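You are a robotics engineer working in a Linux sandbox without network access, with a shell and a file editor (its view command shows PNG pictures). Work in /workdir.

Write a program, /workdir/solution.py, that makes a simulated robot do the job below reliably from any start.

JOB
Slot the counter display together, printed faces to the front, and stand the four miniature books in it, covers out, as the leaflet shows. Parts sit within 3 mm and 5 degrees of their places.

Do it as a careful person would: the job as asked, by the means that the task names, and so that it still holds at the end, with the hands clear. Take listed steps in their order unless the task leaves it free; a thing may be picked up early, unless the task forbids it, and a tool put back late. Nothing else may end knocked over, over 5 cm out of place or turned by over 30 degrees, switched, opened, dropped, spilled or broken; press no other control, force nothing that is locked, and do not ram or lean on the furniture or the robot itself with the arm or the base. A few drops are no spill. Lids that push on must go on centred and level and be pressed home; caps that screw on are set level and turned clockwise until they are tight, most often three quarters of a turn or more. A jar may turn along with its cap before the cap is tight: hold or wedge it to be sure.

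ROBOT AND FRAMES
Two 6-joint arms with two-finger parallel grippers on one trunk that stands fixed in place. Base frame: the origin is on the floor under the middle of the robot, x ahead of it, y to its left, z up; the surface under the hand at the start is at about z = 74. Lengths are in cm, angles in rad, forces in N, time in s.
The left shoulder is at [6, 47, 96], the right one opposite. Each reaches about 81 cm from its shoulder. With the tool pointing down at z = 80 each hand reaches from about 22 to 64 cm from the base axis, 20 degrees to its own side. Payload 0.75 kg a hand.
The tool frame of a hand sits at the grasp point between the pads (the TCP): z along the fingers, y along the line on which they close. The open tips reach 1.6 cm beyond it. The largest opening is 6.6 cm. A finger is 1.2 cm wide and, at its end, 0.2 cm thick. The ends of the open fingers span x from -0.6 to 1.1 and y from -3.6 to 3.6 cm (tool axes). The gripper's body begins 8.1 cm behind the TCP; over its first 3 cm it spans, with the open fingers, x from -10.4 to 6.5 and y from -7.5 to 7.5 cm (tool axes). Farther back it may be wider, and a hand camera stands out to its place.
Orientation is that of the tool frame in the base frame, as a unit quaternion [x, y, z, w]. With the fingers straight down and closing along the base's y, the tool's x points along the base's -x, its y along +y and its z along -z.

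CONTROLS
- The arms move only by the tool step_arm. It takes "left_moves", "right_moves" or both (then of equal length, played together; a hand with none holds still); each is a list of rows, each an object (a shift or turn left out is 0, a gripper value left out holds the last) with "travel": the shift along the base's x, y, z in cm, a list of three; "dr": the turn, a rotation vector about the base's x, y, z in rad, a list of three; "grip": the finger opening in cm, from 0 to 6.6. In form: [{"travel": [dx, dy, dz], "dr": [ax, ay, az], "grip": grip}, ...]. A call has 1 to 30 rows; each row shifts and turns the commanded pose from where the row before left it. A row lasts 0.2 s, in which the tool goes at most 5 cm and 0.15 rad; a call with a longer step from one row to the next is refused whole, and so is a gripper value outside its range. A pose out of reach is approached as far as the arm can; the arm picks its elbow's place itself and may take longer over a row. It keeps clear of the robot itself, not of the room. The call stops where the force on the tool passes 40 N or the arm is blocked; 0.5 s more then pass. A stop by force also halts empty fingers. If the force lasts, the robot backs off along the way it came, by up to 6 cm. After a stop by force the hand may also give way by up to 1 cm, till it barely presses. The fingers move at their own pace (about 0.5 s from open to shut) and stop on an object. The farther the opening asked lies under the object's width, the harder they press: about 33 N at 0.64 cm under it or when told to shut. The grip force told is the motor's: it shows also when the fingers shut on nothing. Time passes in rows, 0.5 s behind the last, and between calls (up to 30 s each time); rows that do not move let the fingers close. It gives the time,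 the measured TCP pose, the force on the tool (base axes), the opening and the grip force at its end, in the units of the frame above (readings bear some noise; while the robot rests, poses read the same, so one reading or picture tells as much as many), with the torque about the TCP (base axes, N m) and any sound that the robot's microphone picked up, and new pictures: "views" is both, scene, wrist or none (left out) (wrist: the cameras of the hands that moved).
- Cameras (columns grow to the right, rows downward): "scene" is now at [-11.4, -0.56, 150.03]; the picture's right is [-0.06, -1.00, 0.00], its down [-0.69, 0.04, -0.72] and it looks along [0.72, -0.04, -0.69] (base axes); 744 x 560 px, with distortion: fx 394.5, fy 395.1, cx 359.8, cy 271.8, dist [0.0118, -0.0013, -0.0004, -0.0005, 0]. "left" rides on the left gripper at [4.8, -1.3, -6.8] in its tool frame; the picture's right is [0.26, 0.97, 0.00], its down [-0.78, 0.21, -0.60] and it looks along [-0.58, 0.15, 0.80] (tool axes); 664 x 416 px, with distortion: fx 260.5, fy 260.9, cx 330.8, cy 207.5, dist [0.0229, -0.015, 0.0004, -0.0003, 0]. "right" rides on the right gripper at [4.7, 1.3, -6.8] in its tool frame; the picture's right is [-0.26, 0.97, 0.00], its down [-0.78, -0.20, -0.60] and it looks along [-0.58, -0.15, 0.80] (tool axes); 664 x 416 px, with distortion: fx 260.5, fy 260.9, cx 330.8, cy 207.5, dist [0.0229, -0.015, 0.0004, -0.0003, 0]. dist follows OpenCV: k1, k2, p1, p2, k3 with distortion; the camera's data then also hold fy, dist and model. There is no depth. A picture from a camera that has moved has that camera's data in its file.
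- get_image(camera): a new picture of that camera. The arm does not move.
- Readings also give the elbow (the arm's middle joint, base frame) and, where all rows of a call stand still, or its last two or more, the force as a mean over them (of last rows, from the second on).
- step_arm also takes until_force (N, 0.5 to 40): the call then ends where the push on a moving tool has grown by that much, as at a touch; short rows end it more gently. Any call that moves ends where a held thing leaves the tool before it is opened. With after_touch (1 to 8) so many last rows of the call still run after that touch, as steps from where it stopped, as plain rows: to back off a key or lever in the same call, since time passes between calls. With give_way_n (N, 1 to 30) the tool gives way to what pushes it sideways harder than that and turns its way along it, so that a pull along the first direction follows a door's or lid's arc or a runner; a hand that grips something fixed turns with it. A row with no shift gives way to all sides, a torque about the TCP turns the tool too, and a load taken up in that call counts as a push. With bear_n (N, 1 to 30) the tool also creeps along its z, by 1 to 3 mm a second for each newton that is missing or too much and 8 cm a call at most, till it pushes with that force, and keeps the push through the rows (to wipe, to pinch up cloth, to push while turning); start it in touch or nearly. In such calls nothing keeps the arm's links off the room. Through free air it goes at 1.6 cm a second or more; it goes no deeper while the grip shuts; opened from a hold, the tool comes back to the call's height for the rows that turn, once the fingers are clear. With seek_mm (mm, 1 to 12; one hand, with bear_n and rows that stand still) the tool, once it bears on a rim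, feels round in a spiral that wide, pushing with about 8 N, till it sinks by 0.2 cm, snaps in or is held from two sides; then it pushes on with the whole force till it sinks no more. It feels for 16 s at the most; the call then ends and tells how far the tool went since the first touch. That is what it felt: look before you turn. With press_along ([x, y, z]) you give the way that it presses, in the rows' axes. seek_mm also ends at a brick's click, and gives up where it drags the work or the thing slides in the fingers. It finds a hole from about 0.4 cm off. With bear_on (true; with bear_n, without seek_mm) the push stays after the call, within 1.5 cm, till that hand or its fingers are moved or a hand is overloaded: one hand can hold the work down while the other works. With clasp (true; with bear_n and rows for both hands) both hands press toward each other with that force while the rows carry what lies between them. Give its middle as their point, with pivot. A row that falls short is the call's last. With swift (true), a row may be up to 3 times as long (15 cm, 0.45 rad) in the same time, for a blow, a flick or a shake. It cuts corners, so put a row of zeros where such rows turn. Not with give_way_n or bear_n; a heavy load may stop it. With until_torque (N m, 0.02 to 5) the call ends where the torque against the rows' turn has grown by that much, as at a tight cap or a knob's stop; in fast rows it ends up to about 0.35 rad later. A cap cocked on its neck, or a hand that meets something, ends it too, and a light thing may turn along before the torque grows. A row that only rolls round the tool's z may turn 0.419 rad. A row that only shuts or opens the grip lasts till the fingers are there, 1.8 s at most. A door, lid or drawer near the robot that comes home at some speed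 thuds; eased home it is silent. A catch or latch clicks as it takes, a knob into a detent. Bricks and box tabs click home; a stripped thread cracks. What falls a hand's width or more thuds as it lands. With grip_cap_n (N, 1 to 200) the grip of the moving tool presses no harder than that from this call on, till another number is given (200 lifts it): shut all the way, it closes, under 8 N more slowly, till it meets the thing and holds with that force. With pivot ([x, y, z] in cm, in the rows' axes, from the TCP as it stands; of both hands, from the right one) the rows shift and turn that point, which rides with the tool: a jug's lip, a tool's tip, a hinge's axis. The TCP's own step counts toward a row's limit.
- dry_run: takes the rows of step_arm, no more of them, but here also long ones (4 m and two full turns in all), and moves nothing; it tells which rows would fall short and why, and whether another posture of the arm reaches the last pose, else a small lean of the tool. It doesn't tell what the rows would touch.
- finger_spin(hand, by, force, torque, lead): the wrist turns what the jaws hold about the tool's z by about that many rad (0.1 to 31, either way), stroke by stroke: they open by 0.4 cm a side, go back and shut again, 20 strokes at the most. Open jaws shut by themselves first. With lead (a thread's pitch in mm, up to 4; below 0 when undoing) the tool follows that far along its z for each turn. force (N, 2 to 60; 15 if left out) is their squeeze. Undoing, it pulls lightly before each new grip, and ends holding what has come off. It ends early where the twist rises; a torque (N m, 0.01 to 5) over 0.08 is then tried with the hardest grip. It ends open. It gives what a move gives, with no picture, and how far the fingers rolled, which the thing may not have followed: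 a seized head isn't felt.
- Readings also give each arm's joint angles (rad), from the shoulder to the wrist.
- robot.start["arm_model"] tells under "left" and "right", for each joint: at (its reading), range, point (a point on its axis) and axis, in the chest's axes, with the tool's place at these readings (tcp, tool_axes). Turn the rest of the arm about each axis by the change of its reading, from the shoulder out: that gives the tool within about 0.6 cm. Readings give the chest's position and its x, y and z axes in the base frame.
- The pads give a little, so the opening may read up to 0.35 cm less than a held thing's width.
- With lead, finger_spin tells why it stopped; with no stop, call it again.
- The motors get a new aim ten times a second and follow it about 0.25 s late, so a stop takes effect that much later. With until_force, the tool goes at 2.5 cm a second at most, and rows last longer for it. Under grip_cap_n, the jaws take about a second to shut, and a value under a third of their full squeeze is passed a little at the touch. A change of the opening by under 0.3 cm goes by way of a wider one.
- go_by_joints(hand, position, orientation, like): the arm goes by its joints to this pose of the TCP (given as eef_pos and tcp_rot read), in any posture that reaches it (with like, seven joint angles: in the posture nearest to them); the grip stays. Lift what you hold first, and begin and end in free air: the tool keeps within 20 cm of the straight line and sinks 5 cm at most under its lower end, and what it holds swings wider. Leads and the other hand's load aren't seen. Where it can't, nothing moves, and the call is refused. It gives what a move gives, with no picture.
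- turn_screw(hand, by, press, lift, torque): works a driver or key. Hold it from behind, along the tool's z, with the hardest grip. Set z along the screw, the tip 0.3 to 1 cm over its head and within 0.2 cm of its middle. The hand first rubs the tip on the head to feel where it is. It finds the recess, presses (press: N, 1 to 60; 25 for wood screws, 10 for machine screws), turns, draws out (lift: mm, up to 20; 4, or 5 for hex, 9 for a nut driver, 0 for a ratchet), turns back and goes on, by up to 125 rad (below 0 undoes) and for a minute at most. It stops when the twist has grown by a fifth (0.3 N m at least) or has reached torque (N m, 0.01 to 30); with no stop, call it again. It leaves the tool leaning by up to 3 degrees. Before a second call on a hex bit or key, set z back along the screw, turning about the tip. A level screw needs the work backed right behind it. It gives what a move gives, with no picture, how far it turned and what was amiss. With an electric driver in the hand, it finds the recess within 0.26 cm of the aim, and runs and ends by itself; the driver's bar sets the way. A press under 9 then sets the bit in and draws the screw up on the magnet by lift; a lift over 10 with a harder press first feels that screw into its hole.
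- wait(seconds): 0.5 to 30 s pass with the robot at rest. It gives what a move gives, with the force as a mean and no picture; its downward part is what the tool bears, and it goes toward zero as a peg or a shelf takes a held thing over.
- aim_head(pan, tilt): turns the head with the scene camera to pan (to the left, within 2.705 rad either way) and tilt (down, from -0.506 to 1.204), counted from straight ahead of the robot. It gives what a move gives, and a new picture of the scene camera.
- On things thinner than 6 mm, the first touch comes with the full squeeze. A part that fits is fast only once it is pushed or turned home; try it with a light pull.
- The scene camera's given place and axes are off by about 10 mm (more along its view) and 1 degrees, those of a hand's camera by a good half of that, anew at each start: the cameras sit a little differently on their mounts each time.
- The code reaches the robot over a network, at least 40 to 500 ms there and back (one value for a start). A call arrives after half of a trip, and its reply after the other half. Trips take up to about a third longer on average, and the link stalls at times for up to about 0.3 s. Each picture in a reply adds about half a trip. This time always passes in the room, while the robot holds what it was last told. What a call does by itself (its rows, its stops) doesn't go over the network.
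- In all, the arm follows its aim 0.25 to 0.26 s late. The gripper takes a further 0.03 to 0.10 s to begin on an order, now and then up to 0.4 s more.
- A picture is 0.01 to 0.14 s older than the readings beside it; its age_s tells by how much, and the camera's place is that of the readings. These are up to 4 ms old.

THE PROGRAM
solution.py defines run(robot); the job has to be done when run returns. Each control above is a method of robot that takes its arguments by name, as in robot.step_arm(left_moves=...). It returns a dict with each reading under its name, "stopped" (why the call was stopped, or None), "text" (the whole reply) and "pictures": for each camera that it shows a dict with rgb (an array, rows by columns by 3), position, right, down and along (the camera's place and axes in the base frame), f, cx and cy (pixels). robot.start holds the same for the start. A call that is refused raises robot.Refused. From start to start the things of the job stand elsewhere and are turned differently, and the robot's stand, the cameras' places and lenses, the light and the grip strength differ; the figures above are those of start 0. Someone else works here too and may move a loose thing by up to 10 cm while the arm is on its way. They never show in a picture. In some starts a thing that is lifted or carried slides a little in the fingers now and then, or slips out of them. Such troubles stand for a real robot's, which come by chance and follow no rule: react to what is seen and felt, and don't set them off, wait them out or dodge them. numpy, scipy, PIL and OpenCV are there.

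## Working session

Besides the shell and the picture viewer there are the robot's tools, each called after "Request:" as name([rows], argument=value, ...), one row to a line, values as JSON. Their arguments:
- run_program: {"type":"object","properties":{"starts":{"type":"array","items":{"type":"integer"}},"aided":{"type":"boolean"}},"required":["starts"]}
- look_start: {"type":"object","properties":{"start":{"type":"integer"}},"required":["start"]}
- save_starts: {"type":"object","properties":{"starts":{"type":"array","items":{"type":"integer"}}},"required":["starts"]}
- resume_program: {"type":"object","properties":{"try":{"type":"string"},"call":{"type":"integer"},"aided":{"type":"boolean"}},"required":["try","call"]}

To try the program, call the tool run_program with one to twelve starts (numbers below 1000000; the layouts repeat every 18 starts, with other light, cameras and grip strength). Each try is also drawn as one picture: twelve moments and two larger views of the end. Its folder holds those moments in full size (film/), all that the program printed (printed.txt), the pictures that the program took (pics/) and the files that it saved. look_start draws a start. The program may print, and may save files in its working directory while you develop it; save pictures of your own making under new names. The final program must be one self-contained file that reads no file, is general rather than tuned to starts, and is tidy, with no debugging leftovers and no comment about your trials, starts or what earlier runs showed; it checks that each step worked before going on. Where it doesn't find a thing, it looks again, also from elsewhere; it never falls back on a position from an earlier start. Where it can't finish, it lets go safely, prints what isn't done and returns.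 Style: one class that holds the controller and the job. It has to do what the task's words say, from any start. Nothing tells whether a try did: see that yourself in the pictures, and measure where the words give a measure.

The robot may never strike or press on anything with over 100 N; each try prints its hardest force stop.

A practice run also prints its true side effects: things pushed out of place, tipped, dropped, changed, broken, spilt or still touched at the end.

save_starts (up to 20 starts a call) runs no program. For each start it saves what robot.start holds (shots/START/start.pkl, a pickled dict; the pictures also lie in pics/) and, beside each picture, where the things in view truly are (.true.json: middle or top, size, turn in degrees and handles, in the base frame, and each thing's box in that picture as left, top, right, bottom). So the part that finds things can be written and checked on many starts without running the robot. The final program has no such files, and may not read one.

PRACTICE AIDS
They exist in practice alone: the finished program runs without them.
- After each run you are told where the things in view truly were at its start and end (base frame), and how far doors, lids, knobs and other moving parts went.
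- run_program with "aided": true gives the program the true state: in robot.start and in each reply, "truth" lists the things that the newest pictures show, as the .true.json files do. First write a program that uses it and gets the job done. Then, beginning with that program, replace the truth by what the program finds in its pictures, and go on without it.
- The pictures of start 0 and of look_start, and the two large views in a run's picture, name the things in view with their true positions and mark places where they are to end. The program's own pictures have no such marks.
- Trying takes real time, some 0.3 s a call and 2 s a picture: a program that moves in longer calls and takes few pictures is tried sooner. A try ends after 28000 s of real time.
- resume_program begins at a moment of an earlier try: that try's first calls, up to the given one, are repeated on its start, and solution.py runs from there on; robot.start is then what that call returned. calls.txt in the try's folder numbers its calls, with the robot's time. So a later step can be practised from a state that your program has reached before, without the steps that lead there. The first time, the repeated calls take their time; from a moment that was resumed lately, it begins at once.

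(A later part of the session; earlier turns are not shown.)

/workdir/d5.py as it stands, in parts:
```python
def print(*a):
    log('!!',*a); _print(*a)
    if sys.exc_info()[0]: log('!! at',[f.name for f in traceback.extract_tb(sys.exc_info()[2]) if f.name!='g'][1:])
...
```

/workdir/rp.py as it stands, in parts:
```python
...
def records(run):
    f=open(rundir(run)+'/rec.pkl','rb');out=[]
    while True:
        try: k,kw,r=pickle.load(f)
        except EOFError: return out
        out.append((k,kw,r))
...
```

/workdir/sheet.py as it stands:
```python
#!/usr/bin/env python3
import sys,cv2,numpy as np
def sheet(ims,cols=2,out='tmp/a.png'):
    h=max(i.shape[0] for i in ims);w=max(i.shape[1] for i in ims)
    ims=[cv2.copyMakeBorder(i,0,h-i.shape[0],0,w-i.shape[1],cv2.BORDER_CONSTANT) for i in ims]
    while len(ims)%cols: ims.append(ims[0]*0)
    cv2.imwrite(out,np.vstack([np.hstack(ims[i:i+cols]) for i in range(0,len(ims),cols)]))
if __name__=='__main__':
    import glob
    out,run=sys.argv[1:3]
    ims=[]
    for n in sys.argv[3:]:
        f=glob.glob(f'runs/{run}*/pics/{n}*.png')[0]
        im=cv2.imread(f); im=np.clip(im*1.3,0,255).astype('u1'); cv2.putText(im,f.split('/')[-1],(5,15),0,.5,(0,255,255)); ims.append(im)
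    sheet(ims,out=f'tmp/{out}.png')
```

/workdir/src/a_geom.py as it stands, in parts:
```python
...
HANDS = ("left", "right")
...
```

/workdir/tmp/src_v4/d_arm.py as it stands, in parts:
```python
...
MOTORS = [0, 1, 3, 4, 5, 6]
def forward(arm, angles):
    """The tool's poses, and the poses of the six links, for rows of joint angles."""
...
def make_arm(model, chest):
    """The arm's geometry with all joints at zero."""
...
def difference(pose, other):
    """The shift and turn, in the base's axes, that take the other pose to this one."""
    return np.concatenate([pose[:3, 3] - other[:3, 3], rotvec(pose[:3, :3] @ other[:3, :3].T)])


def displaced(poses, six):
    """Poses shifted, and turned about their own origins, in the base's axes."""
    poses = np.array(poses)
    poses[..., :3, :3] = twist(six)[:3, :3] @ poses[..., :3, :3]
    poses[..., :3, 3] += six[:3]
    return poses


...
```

```bash
cd /workdir && W=185 ./lg2 024_start50 'DRAG' | grep -vE '^\[[0-9]+ [0-9]+s\] (cross|lip|header|middle|back|side h|step|red|green|yellow|blue|plinth)' | head -75
```

```text
[10 11s] DRAG [54.17 4.78] -179 to [36. 3.]
[11 35s] reckon left [. 0 4. 0 -3. 3.]
[13 35s] fit#2 left+scene plinth 385/0.79 moved [-.05 -.15 0 0 0 .26] err [.12 .33 .01] .6 3.4s
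[14 38s] stroke l miss [-.22 .03 -.09] rot [.1 -.4 -.3]
[16 38s] fit#3 left+scene plinth 377/0.75 moved [.04 .06 0 -.01 0 .08] err [.08 .28 .] .7 2.4s
[17 43s] THRUST l miss [-.07 .05 -.08] rot [-.1 -.4 -.5]
[18 44s] gap left .0 -> 2.3
[22 55s] gap left 2.7 -> 2.69
[25 56s] fit#4 left+scene plinth 400/0.67 moved [.17 .12 0 . 0 -2.84] err [-.03 .2 .] .2 2.7s
[25 56s] == checkpoint plinth
[26 62s] reckon right [. 0 6. -3. -6. -2.]
[26 62s] TAKE left side cost .8 tilt 20
[29 67s] fit#5 left+scene left side 136/0.72 moved [.08 -.06 .01 -.36 -.01 .31] err [-.04 .28 -.] .2 2.1s
[30 70s] stroke l miss [.07 -.03 .01] rot [-.2 0 -.1]
[32 70s] fit#6 left+scene left side 139/0.65 moved [.01 .01 .01 .17 -.01 .09] err [-.03 .27 .] .3 1.7s
[33 76s] THRUST l miss [.02 -.05 .01] rot [-.2 0 -.1]
[34 77s] gap left .0 -> .19
[36 85s] reckon left [1. 0 . -9. 0 11.]
[37 91s] reckon right [3. 0 . -9. 0 17.]
[39 91s] fit#7 left+right left side 232/0.78 moved [.24 .08 .04 .06 .1 .67] err [.19 .03 .13] -.0 1.7s
[40 94s] stroke l miss [.06 .1 -.02] rot [-.2 0 .1]
[41 97s] stroke l miss [-.09 .07 -.01] rot [-.1 .2 .]
[43 97s] fit#8 left+right left side 211/0.81 moved [.14 -.03 -.02 -.14 -.47 .12] err [.19 -.03 .02] .5 .8s
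[43 97s] LINED left side ends [.05 .04 1.8] [.05 .08 1.84] lean -.3 mid [.02 .1 1.82] true [.02 .15 1.8] yaw 0 tilt 0 Fz .6
[44 101s] THRUST l miss [.03 .16 -.07] rot [-.3 -.1 .3]
[46 101s] fit#9 left+right left side 192/0.80 moved [-.11 -.13 -.04 -.45 .21 .06] err [.16 .05 -.] .6 .6s
[46 101s] PUSHED to .80 left side ends [-.07 0 .71] [-.07 .03 .68] lean -.7 mid [-.06 .11 .69] true [.02 .15 .7] yaw 0 tilt 0 Fz 1.4
[47 104s] THRUST l miss [.04 .03 .01] rot [0 -.1 .]
[49 104s] fit#10 left+right left side 181/0.83 moved [.01 .04 .12 .22 -.02 -.08] err [.18 .04 .02] .4 .6s
[49 104s] PUSHED to -.10 left side ends [0 .04 .01] [0 .07 .03] lean .2 mid [-.01 .03 .02] true [.03 .01 .] yaw 0 tilt 0 Fz 4.8
[51 107s] gap left 2.2 -> 2.19
[54 108s] fit#11 left+right left side 265/0.85 moved [.02 -.03 -.04 -.14 .03 -.15] err [.19 .02 -.01] .2 .8s
[54 108s] FREE fault .00 left side ends [. .06 -.02] [. .08 -.01] lean .0 mid [0 .06 -.01] true [.03 .01 .] yaw 0 tilt 0 Fz -.7
[54 108s] == checkpoint left side
[55 112s] reckon right [-170. 11. -125. 702. -95. -374.]
[55 112s] TAKE right side cost .4 tilt 10
[58 116s] fit#12 left+scene right side 129/0.75 moved [.07 -.07 .01 .15 .02 .34] err [.07 .3 -.] .5 .8s
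[59 119s] stroke l miss [.06 -.33 -.12] rot [.4 -.4 .5]
[61 119s] fit#13 left+scene right side 142/0.75 moved [-.04 -.01 .01 .16 -.01 .2] err [.03 .26 .] .7 .9s
[62 123s] stroke l miss [-.14 -.11 -.15] rot [.3 -.1 .4]
[63 128s] THRUST l miss [-.05 -.05 -.1] rot [.5 0 -.3]
[64 129s] gap left .0 -> .2
[66 132s] reckon right [1294. 757. -211. -1110. -562. 2096.]
!! Trouble: the left hand finds no free way
!! at ['assemble', 'fit_in', 'fit_in', 'fetch', 'travel']
[66 132s] RECOVER
[68 136s] reckon right [906. 1487. -2054. -1047. 249. 1543.]
[71 136s] fit#14 scene+left+right cross holder 68/0.65 moved [-.07 .22 0 . .01 -.42] err [.45 .16 -.] .3 1.6s
[71 136s] left side [41.66 7.85 74.6] -48 err [-.06 .24 -.] .1 
[72 139s] reckon right [902. 1502. -2056. -1039. 270. 1547.]
!! Trouble: the left hand finds no free way
!! at ['assemble', 'fit_in', 'fit_in', 'fetch', 'travel']
[72 139s] RECOVER
[74 141s] reckon right [902. 1502. -2057. -1039. 270. 1547.]
[77 141s] fit#15 scene+left+right cross holder 67/0.68 moved [-.01 -.01 0 . 0 .07] err [.44 .18 -.] .3 1.3s
[77 141s] left side [41.63 7.89 74.6] -48 err [-.09 .28 -.] .1 
[78 144s] reckon right [904. 1499. -2059. -1041. 270. 1549.]
!! Trouble: the left hand finds no free way
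!! at ['assemble', 'fit_in', 'fit_in', 'fetch', 'travel']
[78 144s] RECOVER
[80 146s] reckon right [904. 1500. -2059. -1041. 270. 1549.]
[83 146s] fit#16 scene+left+right cross holder 70/0.66 moved [-.06 -.01 0 . 0 .2] err [.45 .23 .] .6 1.5s
[83 146s] left side [41.62 7.89 74.59] -48 err [-.1 .28 -.01] .1 
[84 149s] reckon right [904. 1500. -2058. -1042. 270. 1549.]
!! Trouble: the left hand finds no free way
!! at ['assemble', 'fit_in', 'fit_in', 'fetch', 'travel']
[84 149s] RECOVER
[86 151s] reckon right [904. 1500. -2060. -1042. 272. 1549.]
[89 151s] fit#17 scene+left+right cross holder 70/0.68 moved [-.01 -.03 0 . 0 .13] err [.42 .25 .] .7 1.2s
[89 151s] left side [41.61 7.87 74.59] -48 err [-.12 .27 -.01] .0 
[90 154s] reckon right [903. 1503. -2059. -1042. 271. 1547.]
!! Trouble: the left hand finds no free way
!! at ['assemble', 'fit_in', 'fit_in', 'fetch', 'travel']
[90 154s] RECOVER
[92 156s] reckon right [903. 1503. -2059. -1042. 271. 1547.]
```

View /workdir/runs/024_start50/film.png

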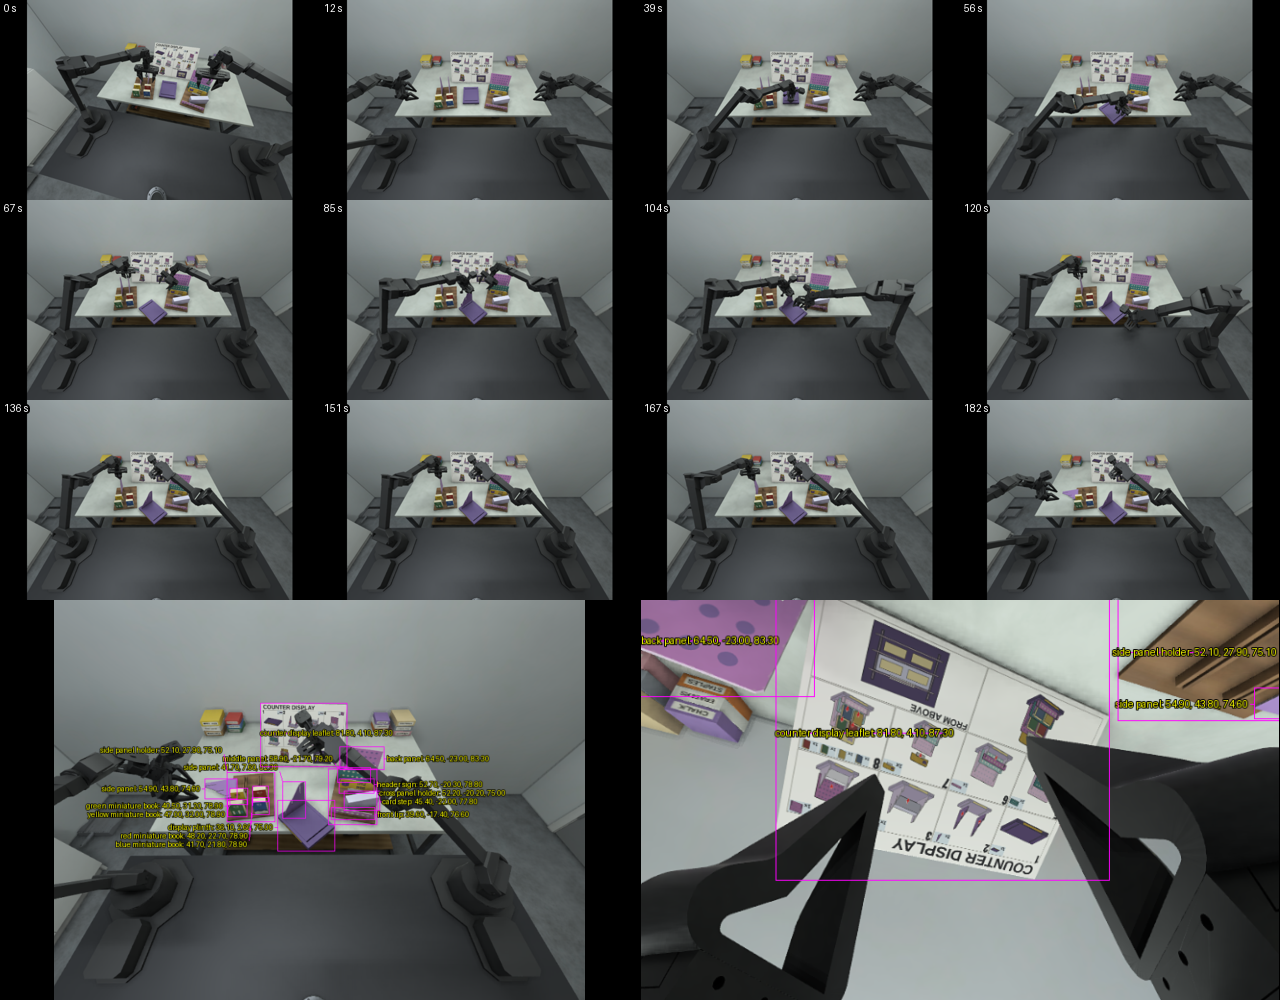

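```bash
cd /workdir && cat > t24.py <<'E'
from rp import *
rec=records(sys.argv[1])
for i in map(int,sys.argv[2:]):
    k,kw,r=rec[i]
    print('---',i,k,{a:(len(b) if isinstance(b,list) else b) for a,b in kw.items()})
    t=r['text']; print('\n'.join(l[:400] for l in t.split('\n') if not re.match(r'(chest|head|(left|right)_(tcp_rot|wrist|finger|elbow)|truth)',l))[:1300])
E
sed -i '1a import re' t24.py; python3 t24.py 024_start50 54 55 | cut -c1-420; for d in runs/02[3-4]*; do echo -n "$(basename $d): "; grep -E "reckon" $d/log.txt | grep -E "[0-9]{3}\.|[4-9][0-9]\." | head -3 | tr -s ' ' | tr '\n' ' '; echo; done
```

```text
--- 54 get_image {'camera': 'right'}
taken
--- 55 step_arm {'right_moves': 15}
time: 112.2
left_eef_pos: [42.63, 6.93, 91.8]
left_force: [2.3, -2.8, -0.7]
left_joint angles: [0.838, 0.487, 0.0, 1.388, -0.026, 0.944, -0.01]
right_eef_pos: [23.26, -10.09, 82.51]
right_force: [3.0, 4.2, 0.0]
right_joint angles: [1.257, 0.302, 0.0, 2.079, -0.501, 0.548, 0.712]
right hand out of reach, approached as far as the arm can: row 10 (row 10: the arm would meet the robot's body; short by 0.4 cm and 0.052 rad)
right joints allow a turn about the tool's z of: [1.571, 0.0]
023_start38: [99 252s] reckon right [ -4. 2. 0. 48. 0. -63.] [301 736s] reckon right [ 0. 0. 41. 1. -23. 5.] 
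023_start39: [145 330s] reckon left [ 0. -0. 4. 98. 0. -117.] [176 382s] reckon left [ 5. 0. 0. -29. 5. 46.] 
023_start41: 
023_start44: 
023_start46: 
023_start47: 
023_start48: [140 315s] reckon left [ -1. 8. 0. 74. 4. -96.] 
023_start49: 
024_start50: [55 112s] reckon right [-170. 11. -125. 702. -95. -374.] [66 132s] reckon right [ 1294. 757. -211. -1110. -562. 2096.] [68 136s] reckon right [ 906. 1487. -2054. -1047. 249. 1543.] 
024_start51: [323 572s] reckon right [ 285. 24. -229. 8. 119. -2390.] 
024_start52: [115 239s] reckon right [ -2. 2. 0. 36. 0. -52.] 
024_start53: 
024_start54: [430 816s] reckon left [ 1. 0. -21. 6. 40. -5.] 
024_start55: 
024_start57: 
024_start58: 
024_start60: [117 235s] reckon right [ 359. 490. -725. -1462. 579. 632.] [128 256s] reckon right [1179. 803. -385. -589. -159. 1150.] [130 260s] reckon right [ 705. 1406. -2007. -418. 983. 1019.] 
024_start61: [43 101s] reckon right [-8. 0. -0. 64. 0. 71.] [55 127s] reckon right [ 531. 182. 0. -2708. 522. 562.] [80 162s] reckon right [ 40. 1120. -1284. -867. 869. -867.] 
024_start63: [83 166s] reckon right [-227. -73. -179. 434. -331. 740.] [95 193s] reckon right [-228. -91. -180. 432. -341. 747.] [115 218s] reckon right [ 801. 62. 62. -918. -95. -952.] 
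024_start67: 
```

```bash
cd /workdir && cat > t25.py <<'E'
from rp import *
import re
for d in sorted(glob.glob('/workdir/runs/02[0-4]_*')):
    run=os.path.basename(d); 
    try: rec=records(run)
    except Exception as e: continue
    st=rec[0][2]; last=st; n=0
    arms={h:make_arm(st['arm_model'][h],st['chest position']) for h in HANDS}
    for i,(k,kw,r) in enumerate(rec):
        keys=[q for q in r if 'out of reach' in q]
        if keys and k=='step_arm':
            h=keys[0].split()[0]; rows=kw[h+'_moves']
            P=forward(arms[h],np.array(last[h+'_joint angles'])[MOTORS])[0][0]; Ps=[]
            for row in rows:
                P=displaced(P,np.array(row.get('travel',[0]*3)+row.get('dr',[0]*3))); Ps.append(P)
            end=forward(arms[h],np.array(r[h+'_joint angles'])[MOTORS])[0][0]
            dist=[np.linalg.norm(difference(p,end)*[1,1,1,20,20,20]) for p in Ps]
            n+=1
            if n<=2: print(run,i,h,len(rows),'nearest row',np.argmin(dist)+1,'d %.1f'%min(dist),r[h+'_eef_pos'],np.array(r[h+'_joint angles'])[MOTORS],str(r[keys[0]])[:150])
        if 'left_joint angles' in r: last=r
    if n: print('   total',n)
E
time python3 t25.py
```

```text
024_start50 55 right 15 nearest row 9 d 1.2 [23.26, -10.09, 82.51] [ 1.26  0.3   2.08 -0.5   0.55  0.71] row 10 (row 10: the arm would meet the robot's body; short by 0.4 cm and 0.052 rad)
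024_start50 66 right 20 nearest row 1 d 3.2 [23.21, -10.3, 82.55] [ 1.26  0.3   2.08 -0.5   0.55  0.71] row 1 (row 1: the arm would meet the robot's body; short by 1.7 cm and 0.14 rad)
   total 15
024_start51 322 right 30 nearest row 3 d 1.4 [35.44, -7.3, 96.59] [ 0.93  0.51  1.16  0.    1.49 -3.06] row 4 (row 4: joint 6 at its end (1 is at the shoulder); short by 1.9 cm and 0.035 rad)
   total 1
024_start60 117 right 21 nearest row 8 d 0.7 [21.35, -11.27, 83.74] [ 1.18  0.34  1.9  -0.03  0.91 -0.1 ] row 9 (row 9: the arm would meet the robot's body; short by 1.1 cm and 0.105 rad)
024_start60 128 right 24 nearest row 1 d 3.4 [21.3, -11.36, 83.82] [ 1.18  0.33  1.92 -0.03  0.9  -0.1 ] row 1 (row 1: the arm would meet the robot's body; short by 2.1 cm and 0.14 rad)
   total 6
024_start61 43 right 30 nearest row 28 d 1.9 [32.18, -8.49, 86.17] [ 1.32  0.47  2.06 -1.64  0.93  0.15] row 29 (row 29: the arm would meet the robot's body; short by 0.5 cm and 0.087 rad)
024_start61 55 right 24 nearest row 2 d 1.6 [32.1, -8.56, 85.97] [ 1.33  0.48  2.07 -1.65  0.93  0.15] row 1 (row 1: the arm would meet the robot's body; short by 0.8 cm and 0.105 rad)
   total 4
024_start63 82 right 30 nearest row 18 d 1.3 [23.24, -13.48, 84.48] [ 1.38  0.25  2.18 -0.92  0.74  1.09] row 19 (row 19: the arm would meet the robot's body; short by 0.6 cm and 0.122 rad)
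024_start63 95 right 29 nearest row 1 d 3.0 [23.19, -13.78, 84.37] [ 1.39  0.25  2.18 -0.92  0.77  1.06] row 1 (row 1: the arm would meet the robot's body; short by 1.2 cm and 0.14 rad)
   total 5
real	0m8.447s
user	0m2.769s
sys	0m2.012s
```

```bash
cd /workdir && python3 - <<'E'
from rp import *
rec=records('024_start51'); st=rec[0][2]
print(st['arm_model']['right']['range'])
for i in range(312,326):
    k,kw,r=rec[i]
    if 'right_joint angles' in r: print(i,k,{a:len(b) for a,b in kw.items() if isinstance(b,list)},np.array(r['right_joint angles'])[MOTORS],r['right_eef_pos'])
E
W=170 ./lg2 024_start51 'checkpoint middle' | grep -vE '^\[[0-9]+ [0-9]+s\] (cross|lip|header|middle|back|side h|step|red|green|yellow|blue|plinth|left side|right side)' | head -16
echo ======; W=200 ./lg2 024_start67 'checkpoint back' | grep -vE '^\[[0-9]+ [0-9]+s\] (cross|lip|header|middle|back|side h|step|red|green|yellow|blue|plinth|left side|right side)' | head -60
```

```text
[[-3.05433, 3.05433], [-1.81514, 1.22173], [0.0, 0.0], [0.03491, 3.10669], [-3.05433, 3.05433], [-1.8326, 2.19911], [-3.05433, 3.05433]]
313 step_arm {'right_moves': 7} [ 0.92  0.68  1.22  0.05  1.28 -3.02] [36.17, -5.85, 85.88]
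316 step_arm {'right_moves': 1} [ 0.92  0.68  1.22  0.05  1.28 -3.02] [36.17, -5.85, 85.84]
317 step_arm {'right_moves': 1} [ 0.92  0.68  1.22  0.05  1.28 -3.02] [36.17, -5.84, 85.84]
318 step_arm {'right_moves': 7} [ 0.92  0.64  1.13  0.05  1.42 -3.02] [36.11, -5.84, 90.34]
321 step_arm {'left_moves': 8} [ 0.92  0.64  1.13  0.05  1.42 -3.02] [36.14, -5.78, 90.55]
322 step_arm {'right_moves': 30} [ 0.93  0.51  1.16  0.    1.49 -3.06] [35.44, -7.3, 96.59]
323 step_arm {'right_moves': 24} [ 0.78  0.22  1.92  0.09  0.95 -0.36] [32.44, -18.83, 87.9]
[320 560s] == checkpoint middle
[321 564s] reckon left [. 0 . -3. 0 15.]
[321 564s] TAKE lip cost 2.2 tilt 0
[323 572s] reckon right [285. 24. -229. 8. 119. -2390.]
[325 572s] fit#74 right+scene lip 105/0.97 cross holder 248/0.33 header 86/0.04 moved [-.13 .14 0 .7 0 .31] err [.66 .4 .04] .9 1.8s
!! Trouble: the right hand cannot reach
!! at ['assemble', 'fit_in', 'fit_in', 'fetch', 'take', 'take', 'reach', 'stroke', 'stroke', 'path_for']
[325 572s] RECOVER
[327 578s] reckon left [. 0 . -1. 0 -4.]
!! Trouble: the right arm was stopped: stopped in row 5 (right hand): the force on the tool passed its limit at 42 N (the readings are from after the stop); the commanded
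!! at ['recover', 'recover', 'take_stock', 'park', 'travel', 'play', 'send']
[328 580s] RECOVER
[330 585s] reckon right [. 0 . -1. 3. -4.]
[333 585s] fit#75 scene+left+right cross holder 378/0.42 lip 86/0.21 header 158/0.34 middle 110/0.00 back 169/0.03 left side 122/0.00 right side 82/0.01 plinth 294/0.01 m
[334 602s] reckon left [. 0 . 0 . -7.]
[335 604s] reckon right [. 0 . 4. 0 -10.]
======
[254 473s] == checkpoint back
[255 477s] reckon left [1. 0 . 0 . 10.]
[255 477s] TAKE middle cost 1.7 tilt 10
[256 483s] reckon right [3. 0 -10. 0 3. 3.]
[258 483s] fit#58 right+scene middle 109/0.96 moved [.06 -.02 -.01 -.23 .01 .15] err [.17 -.08 -.01] .5 1.2s
[259 487s] stroke r miss [-.07 -.04 .15] rot [. -.6 -.3]
[261 487s] fit#59 right+scene middle 132/0.77 cross holder 370/0.46 moved [.02 .06 -.01 .11 -.02 -.07] err [.22 -.1 -.02] .4 1.1s
[262 493s] THRUST r miss [-.02 -.02 .02] rot [. -.1 .3]
[263 494s] gap right .0 -> .18
[267 515s] reckon right [. 0 . 15. 0 -2.]
[269 515s] fit#60 left+right middle 283/0.95 moved [.27 .05 -.42 .23 -3.44 -.01] err [.1 .03 .15] .5 2.5s
[270 519s] stroke r miss [-.05 .18 -.01] rot [.2 .3 -.1]
[271 521s] stroke r miss [-.08 .11 .11] rot [.2 .4 -.1]
[272 524s] stroke r miss [.01 .13 .14] rot [.2 .3 -.1]
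[273 526s] stroke r miss [-.02 .19 .09] rot [.2 .3 -.1]
[275 526s] fit#61 left+right middle 293/0.90 moved [.03 -.08 -.03 -.4 .03 .05] err [.12 .08 .05] .6 1.1s
[275 526s] LINED middle ends [-.06 .19 8.5] [-.06 0 8.41] lean -.2 mid [-.03 .11 8.46] true [.01 .16 8.4] yaw -1 tilt 0 Fz .8
[276 531s] THRUST r miss [-.08 .08 .08] rot [-.2 .3 .]
[278 531s] fit#62 left+right middle 286/0.88 moved [.03 -.02 -.03 -.22 -.04 -.01] err [.14 .06 .09] -.3 1.2s
[278 531s] PUSHED to 7.35 middle ends [-.09 .09 7.43] [-.09 -.05 7.37] lean -.4 mid [-.07 .05 7.4] true [-.06 .1 7.3] yaw 0 tilt 0 Fz .4
[279 535s] THRUST r miss [-.12 .01 .61] rot [-.6 .4 -.1]
[280 538s] wiggle .25 [-.22 .06 6.05] [-.22 -.13 5.94]
[281 542s] wiggle .35 [-.35 .03 6.16] [-.35 -.16 5.96]
[283 542s] fit#63 left+right middle 277/0.85 moved [.01 -.02 -.14 -.06 0 -.13] err [.1 .17 -.08] .3 1.4s
[283 542s] PUSHED to 5.40 middle ends [-.09 .18 6.03] [-.09 .04 5.83] lean -.6 mid [-.03 .16 5.93] true [-.2 .11 6.] yaw -1 tilt 0 Fz 11.0
[284 546s] stroke r miss [-.06 .18 .19] rot [0 .1 -.1]
[285 547s] stroke r miss [.06 .11 .23] rot [.1 -.1 .]
[286 549s] stroke r miss [.11 .08 -.1] rot [. -.1 .2]
[287 551s] stroke r miss [-.07 .17 .26] rot [.1 .2 .2]
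[289 551s] fit#64 left+right middle 284/0.89 step 70/0.44 moved [-.15 -.07 -.03 -.58 .77 -.12] err [.09 .14 -.13] .4 1.1s
[290 555s] stroke r miss [-.02 .3 .11] rot [. 0 -.3]
[291 557s] stroke r miss [.05 .32 -.02] rot [. -.1 -.4]
[292 559s] stroke r miss [-.06 .17 .19] rot [0 .1 -.3]
[293 560s] stroke r miss [.02 .31 -.15] rot [0 0 -.4]
[295 560s] fit#65 left+right middle 278/0.88 moved [.14 -.04 .07 .01 -.74 .28] err [.15 .09 -.04] .0 2.0s
[296 564s] stroke r miss [-.01 .18 .13] rot [-.3 .2 -.2]
[297 566s] stroke r miss [.04 .16 -.03] rot [-.3 .1 -.2]
[298 568s] stroke r miss [.1 .17 -.05] rot [-.3 0 -.2]
[299 570s] stroke r miss [.05 .17 .08] rot [-.3 .1 -.3]
[301 570s] fit#66 left+right middle 279/0.88 step 71/0.45 moved [.01 .07 .04 .24 -.26 -.13] err [.11 .08 -.04] -.3 2.1s
[301 570s] LINED middle ends [-.1 .33 6.54] [-.11 .02 6.6] lean -.1 mid [-.12 .18 6.57] true [-.28 .04 6.6] yaw -1 tilt 1 Fz .3
[302 575s] THRUST r miss [-.22 .16 .67] rot [-.3 .6 -.5]
[303 578s] wiggle .25 [-.24 .28 6.05] [-.24 -.02 5.88]
[304 581s] wiggle .35 [-.24 .13 6.01] [-.24 -.12 5.82]
[306 581s] fit#67 left+right middle 254/0.91 moved [-.1 .02 -.06 -.1 .58 -.26] err [.09 .14 -.15] -.3 4.7s
[306 581s] PUSHED to 5.40 middle ends [-.1 .29 6.03] [-.11 .05 5.68] lean -.4 mid [0 .2 5.86] true [-.36 -.02 6.] yaw -1 tilt 1 Fz 8.5
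[307 585s] stroke r miss [-.08 .13 .23] rot [-.2 .4 -.3]
[308 587s] stroke r miss [.01 .03 .21] rot [-.1 .2 -.4]
[310 587s] fit#68 left+right middle 282/0.95 step 83/0.38 moved [.19 .06 .01 .24 -1.04 .07] err [.04 .11 .06] .6 1.1s
[310 587s] LINED middle ends [-.09 .14 6.56] [-.1 -.23 6.79] lean .1 mid [-.16 -.05 6.67] true [-.37 -.16 6.6] yaw -2 tilt 2 Fz 2.3
[311 592s] THRUST r miss [.05 .05 .1] rot [-.2 -.1 -.6]
[313 592s] fit#69 left+right middle 280/0.92 moved [.14 .01 .08 .32 -1. .1] err [.06 .03 .08] -.3 2.3s
[313 592s] PUSHED to 5.40 middle ends [-.08 .07 5.44] [-.09 -.31 5.72] lean .1 mid [-.17 -.12 5.58] true [-.23 -.17 5.5] yaw -1 tilt 1 Fz 1.0
[314 596s] stroke r miss [-.19 .31 .] rot [. .2 -.4]
[315 598s] stroke r miss [.01 .22 .01] rot [. .1 -.3]
[316 599s] stroke r miss [-.06 .15 .26] rot [-.1 .3 -.3]
[317 601s] stroke r miss [-.06 .21 .09] rot [. .2 -.4]
[319 601s] fit#70 left+right middle 284/0.89 moved [.03 -.06 -.02 -.08 -.03 .13] err [.1 .04 .12] .1 1.0s
[319 601s] LINED middle ends [-.13 .2 6.55] [-.13 -.08 6.5] lean -.1 mid [-.11 .06 6.52] true [-.14 .03 6.4] yaw -1 tilt 1 Fz 1.0
[320 606s] THRUST r miss [-.13 .13 .68] rot [0 .3 -.5]
```

View /workdir/runs/024_start67/film.png

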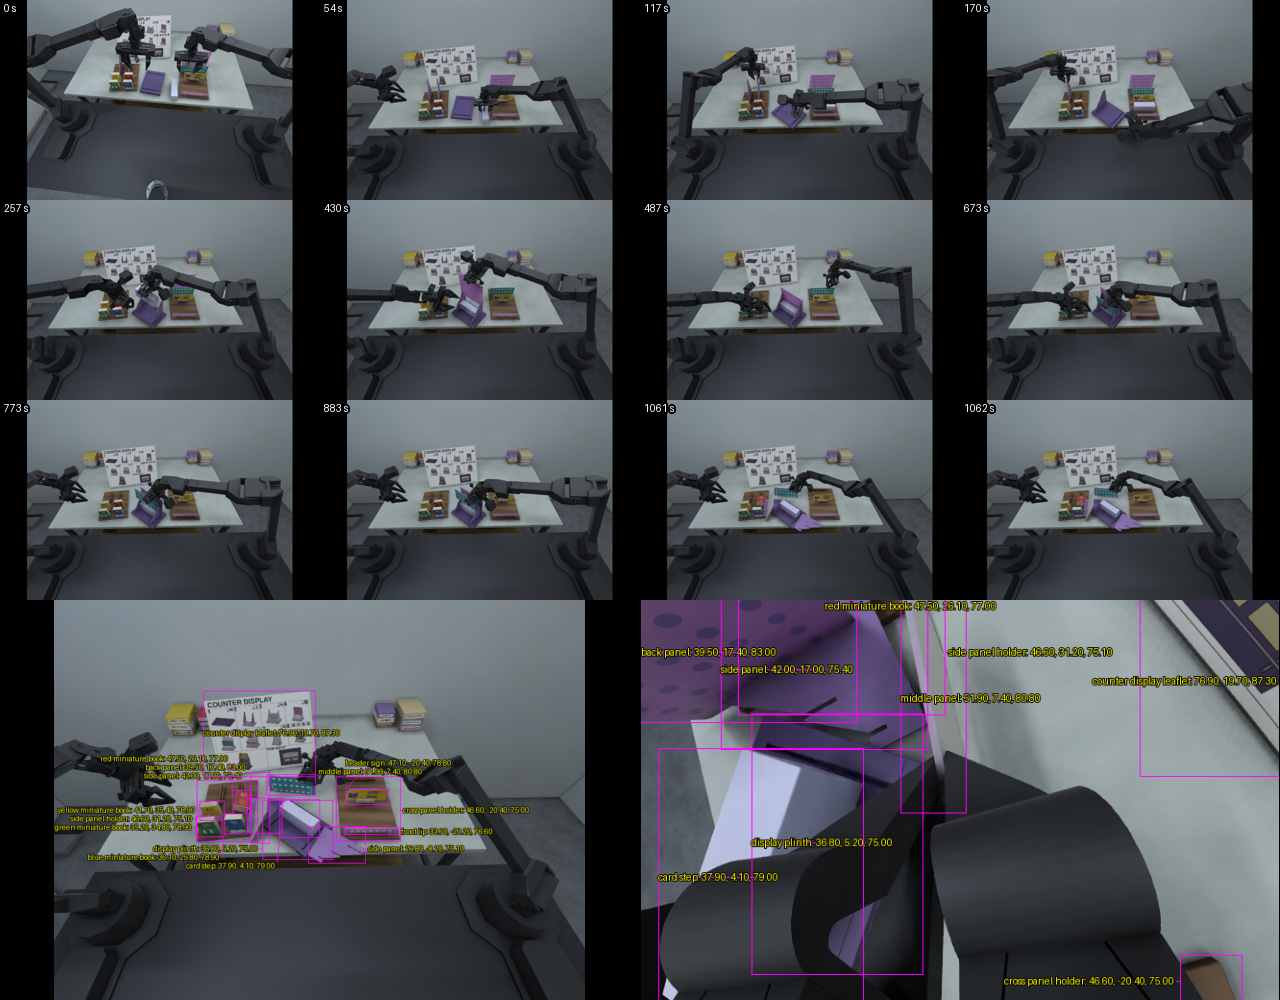

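```bash
cd /workdir && W=200 ./lg2 024_start67 '^\[320 606s' | grep -E "PUSHED|!!|RECOVER|THRUST|gap|wiggle|PUT|fit.*(side|back) [0-9]+/\.[0-3]" | cut -c1-190 | head -64; echo; W=200 ./lg2 024_start67 | grep -B4 -A1 "cannot reach" | grep -vE '^\[[0-9]+ [0-9]+s\] (cross|lip|header|middle|back|side h|step|red|green|yellow|blue|plinth|left side|right side)' | head -24 | cut -c1-170
```

```text
[320 606s] THRUST r miss [-.13 .13 .68] rot [0 .3 -.5]
[321 609s] wiggle .25 [-.41 .21 6.18] [-.42 -.05 5.94]
[322 612s] wiggle .35 [-.41 .3 6.13] [-.42 -.02 5.88]
[324 612s] PUSHED to 5.40 middle ends [-.11 .39 6.02] [-.12 .11 5.78] lean -.5 mid [-.05 .28 5.9] true [-.34 .12 6.] yaw -1 tilt 1 Fz 11.1
[343 645s] THRUST r miss [-.18 .1 .65] rot [-.1 .5 -.5]
[344 648s] wiggle .25 [-.12 .17 6.] [-.13 -.15 5.91]
[345 651s] wiggle .35 [-.18 .16 6.04] [-.19 -.2 5.88]
[347 651s] PUSHED to 5.40 middle ends [-.09 .38 6.] [-.1 -.1 5.74] lean .3 mid [-.01 .12 5.87] true [-.29 -.1 6.] yaw -2 tilt 2 Fz 10.2
[357 668s] THRUST r miss [-.08 -.02 .12] rot [-.7 0 -.5]
[359 668s] PUSHED to 5.40 middle ends [-.11 .05 5.34] [-.12 -.26 5.58] lean -.8 mid [-.18 -.05 5.46] true [-.23 -.17 5.5] yaw -1 tilt 1 Fz 2.0
[360 672s] THRUST r miss [-.2 .07 .1] rot [.1 .3 .2]
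[362 672s] PUSHED to 3.95 middle ends [-.1 .05 3.85] [-.11 -.04 4.02] lean -.1 mid [-.15 .01 3.94] true [-.21 -.03 4.] yaw -1 tilt 2 Fz 1.9
[363 676s] THRUST r miss [-.26 -.12 .43] rot [-.8 .5 -.2]
[364 680s] wiggle .25 [-.42 -.01 3.23] [-.42 -.27 3.07]
[365 683s] wiggle .35 [-.47 .03 3.2] [-.47 -.25 3.03]
[367 683s] PUSHED to 2.80 middle ends [-.01 .04 2.7] [-.02 -.19 3.18] lean -.6 mid [-.15 -.03 2.94] true [-.23 -.17 3.] yaw -1 tilt 3 Fz 7.7
[376 696s] THRUST r miss [-.16 .07 .09] rot [-.1 0 -.3]
[378 696s] PUSHED to 2.80 middle ends [-.1 .04 2.73] [-.1 -.03 2.92] lean -.1 mid [-.16 .01 2.83] true [-.07 -.05 2.8] yaw 0 tilt 1 Fz 1.8
[379 700s] THRUST r miss [-.17 -.02 .54] rot [.1 .1 .4]
[380 703s] wiggle .25 [-.36 .04 2.14] [-.37 .06 1.97]
[381 706s] wiggle .35 [-.47 -.01 2.26] [-.47 .02 2.01]
[383 706s] PUSHED to 1.50 middle ends [-.06 .07 1.83] [-.06 -.02 2.22] lean .5 mid [-.17 -.01 2.02] true [-.14 .03 2.] yaw 0 tilt 2 Fz 15.5
!! Trouble: the middle does not go home
!! at ['assemble', 'fit_in', 'fit_in', 'lower']
[383 706s] RECOVER
[400 738s] THRUST r miss [-.09 -.04 .07] rot [-.2 .1 -.4]
[402 738s] PUSHED to 7.35 middle ends [-.13 .05 7.41] [-.13 -.2 7.39] lean -.4 mid [-.13 -.04 7.4] true [-.07 -.05 7.4] yaw -1 tilt 0 Fz 1.2
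[403 743s] THRUST r miss [-.08 .02 -.] rot [-.4 .1 -.3]
[405 743s] PUSHED to 5.40 middle ends [-.1 .03 5.42] [-.1 -.15 5.43] lean -.5 mid [-.11 -.02 5.43] true [-.07 -.05 5.4] yaw -1 tilt 0 Fz 1.1
[406 747s] THRUST r miss [-.11 .06 .46] rot [.1 .2 -.2]
[407 750s] wiggle .25 [-.03 .09 3.51] [-.03 .01 3.57]
[409 750s] PUSHED to 3.95 middle ends [.07 .03 3.3] [.06 -.06 3.72] lean .2 mid [-.06 -.04 3.51] true [.07 -.06 3.5] yaw 0 tilt 1 Fz -.2
[410 754s] THRUST r miss [-.02 0 -.14] rot [.2 -.3 -.1]
[412 754s] PUSHED to 2.80 middle ends [-.02 .06 2.63] [-.02 -.06 2.66] lean .5 mid [-.03 -.04 2.64] true [. .02 2.7] yaw -1 tilt 0 Fz 1.1
[413 758s] THRUST r miss [-.14 .07 .87] rot [.5 .2 .1]
[414 761s] wiggle .25 [-.38 .02 2.58] [-.38 -.06 2.36]
[415 764s] wiggle .35 [-.43 -.05 2.63] [-.43 -.14 2.38]
[417 764s] PUSHED to 1.50 middle ends [-.07 0 2.38] [-.07 -.05 2.46] lean .4 mid [-.1 -.05 2.42] true [-.07 -.05 2.4] yaw -1 tilt 1 Fz 18.0
!! Trouble: the middle does not go home
!! at ['assemble', 'fit_in', 'fit_in', 'lower']
[417 764s] RECOVER
[437 800s] THRUST r miss [.03 -.04 .17] rot [-.2 -.1 .1]
[439 800s] PUSHED to 7.35 middle ends [.02 -.04 7.46] [.02 -.11 7.48] lean -.2 mid [.01 -.06 7.47] true [. .02 7.4] yaw 0 tilt 0 Fz .5
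[440 804s] THRUST r miss [-.02 .06 .07] rot [.1 0 .1]
[442 804s] PUSHED to 5.40 middle ends [-.13 .01 5.58] [-.13 -.09 5.56] lean -.1 mid [-.13 -.03 5.57] true [-.07 -.05 5.6] yaw 0 tilt 0 Fz .7
[443 809s] THRUST r miss [-.04 .13 .02] rot [-.1 0 -.4]
[445 809s] PUSHED to 3.95 middle ends [-.08 .1 3.94] [-.09 -.03 3.95] lean -.2 mid [-.09 .05 3.94] true [-.06 .1 3.9] yaw -1 tilt 0 Fz .1
[446 813s] THRUST r miss [-.04 .17 .09] rot [.3 0 -.1]
[448 813s] PUSHED to 2.80 middle ends [-.03 .08 2.8] [-.03 -.03 2.84] lean .3 mid [-.04 0 2.82] true [. .02 2.8] yaw -1 tilt 1 Fz .5
[449 817s] THRUST r miss [-.19 -.02 .98] rot [.5 .7 .8]
[450 820s] wiggle .25 [-.43 -.07 2.7] [-.44 .04 2.44]
[451 823s] wiggle .35 [-.5 -.15 2.73] [-.5 -.1 2.43]
[453 823s] PUSHED to 1.50 middle ends [-.02 -.03 2.34] [-.02 -.03 2.56] lean .4 mid [-.08 -.06 2.45] true [-.15 -.11 2.5] yaw 0 tilt 1 Fz 16.7
!! Trouble: the middle does not go home
!! at ['assemble', 'fit_in', 'fit_in', 'lower']
[453 823s] RECOVER
[470 855s] THRUST r miss [-.01 .19 -.16] rot [-.1 .1 -.1]
[472 855s] PUSHED to 7.35 middle ends [-.01 .19 7.15] [-.01 .09 7.14] lean -.2 mid [-.01 .16 7.14] true [.01 .16 7.1] yaw 0 tilt 0 Fz 1.0
[473 859s] THRUST r miss [.07 .07 -.06] rot [.2 0 -.1]
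[475 859s] PUSHED to 5.40 middle ends [. .07 5.38] [. .01 5.34] lean .2 mid [.01 .03 5.36] true [. .02 5.4] yaw 0 tilt 0 Fz 1.2
[476 863s] THRUST r miss [-.02 .03 .02] rot [0 .4 .1]
[478 863s] PUSHED to 3.95 middle ends [-.05 -.01 3.95] [-.05 -.04 3.89] lean -.1 mid [-.03 -.02 3.92] true [.07 -.06 3.9] yaw 0 tilt 0 Fz 1.7
[479 867s] THRUST r miss [.11 .07 -.05] rot [-.1 0 -.]
[481 867s] PUSHED to 2.80 middle ends [.05 .03 2.75] [.04 -.04 2.77] lean -.0 mid [.04 0 2.76] true [.07 -.06 2.8] yaw 0 tilt 0 Fz 1.8

[114 233s] THRUST r miss [.12 .07 -.11] rot [-.4 0 -.2]
[115 234s] gap right .0 -> 3.86
[119 255s] reckon right [. 0 17. 0 -4. 4.]
[122 257s] fit#24 left+right step 165/0.84 moved [.13 .03 -.11 .18 -.56 -.05] err [.12 -.02 .06] .2 3.1s
!! Trouble: the right hand cannot reach
!! at ['assemble', 'fit_in', 'fit_in', 'sidle', 'settle', 'stroke', 'stroke', 'path_for']
--
[128 267s] reckon right [. 0 8. 0 -6. .]
[131 270s] fit#26 left+right step 196/0.83 moved [-.05 -.04 .04 .54 -.34 -.12] err [.07 -.04 -.03] .2 1.0s
!! Trouble: the right hand cannot reach
!! at ['assemble', 'fit_in', 'fit_in', 'sidle', 'settle', 'stroke', 'stroke', 'path_for']
--
[138 283s] reckon left [1. 0 . -13. 0 14.]
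[140 283s] fit#28 left+right step 175/0.83 moved [-.06 -.01 -.03 .11 -.12 .14] err [.1 -.01 .06] .2 1.2s
!! Trouble: the right hand cannot reach
!! at ['assemble', 'fit_in', 'fit_in', 'sidle', 'settle', 'stroke', 'stroke', 'path_for']
--
[149 296s] fit#30 left+right step 168/0.84 moved [-.08 .05 -.04 .08 -.29 .04] err [.06 -.03 .07] .0 1.0s
!! Trouble: the right hand cannot reach
!! at ['assemble', 'fit_in', 'fit_in', 'sidle', 'settle', 'stroke', 'stroke', 'path_for']
```

```bash
cd /workdir && grep -nE "^\[(38[0-3]|41[4-7]) " runs/024_start67/log.txt | grep fit | cut -c1-120; W=200 ./lg2 024_start67 '^\[481 867s' | grep -E "PUSHED to 1.5|!!|RECOVER|gap|PUT|fit.*(side|back) [0-9]+/\.[0-3]" | cut -c1-230 | head -34; python3 rp.py 024_start67 $(grep -E "^\[417 " runs/024_start67/log.txt | grep -oE "fit#[0-9]+" | head -1 | cut -c5-)n
```

```text
373:[383 706s]   fit#84 left+right middle 230/0.88 moved [ 0.38  0.01 -0.11  0.1  -2.45 -0.48] err [0.05 0.1  0.02] -0.3
418:[417 764s]   fit#92 left+right middle 220/0.92 moved [ 0.18 -0.01 -0.08 -0.09 -1.24  0.05] err [0.06 0.07 0.02] 0.7 
[485 874s] PUSHED to 1.50 middle ends [-.04 -.04 2.53] [-.04 -.02 2.58] lean .5 mid [-.05 -.06 2.55] true [-.15 -.11 2.6] yaw 0 tilt 1 Fz 16.6
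!! Trouble: the middle does not go home
!! at ['assemble', 'fit_in', 'fit_in', 'lower']
[485 874s] RECOVER
[537 956s] PUSHED to 1.50 middle ends [0 0 1.92] [-.01 .09 2.11] lean .9 mid [-.06 -.02 2.01] true [. .02 2.] yaw 0 tilt 1 Fz 11.4
!! Trouble: the middle does not go home
!! at ['assemble', 'fit_in', 'fit_in', 'lower']
[537 956s] RECOVER
[568 1004s] PUSHED to 1.50 middle ends [.01 -.07 2.11] [.01 .05 2.31] lean .5 mid [-.05 -.05 2.21] true [-.07 -.05 2.2] yaw 0 tilt 1 Fz 14.9
!! Trouble: the middle does not go home
!! at ['assemble', 'fit_in', 'fit_in', 'lower']
[568 1004s] RECOVER
!! Trouble: the cross holder is not to be seen
!! at ['recover', 'recover', 'take_stock', 'seek']
[583 1037s] PUT middle [52.09 7.65 74.] -100
!! Not in place: left side, back, middle, lip, header, red, green, yellow, blue
```

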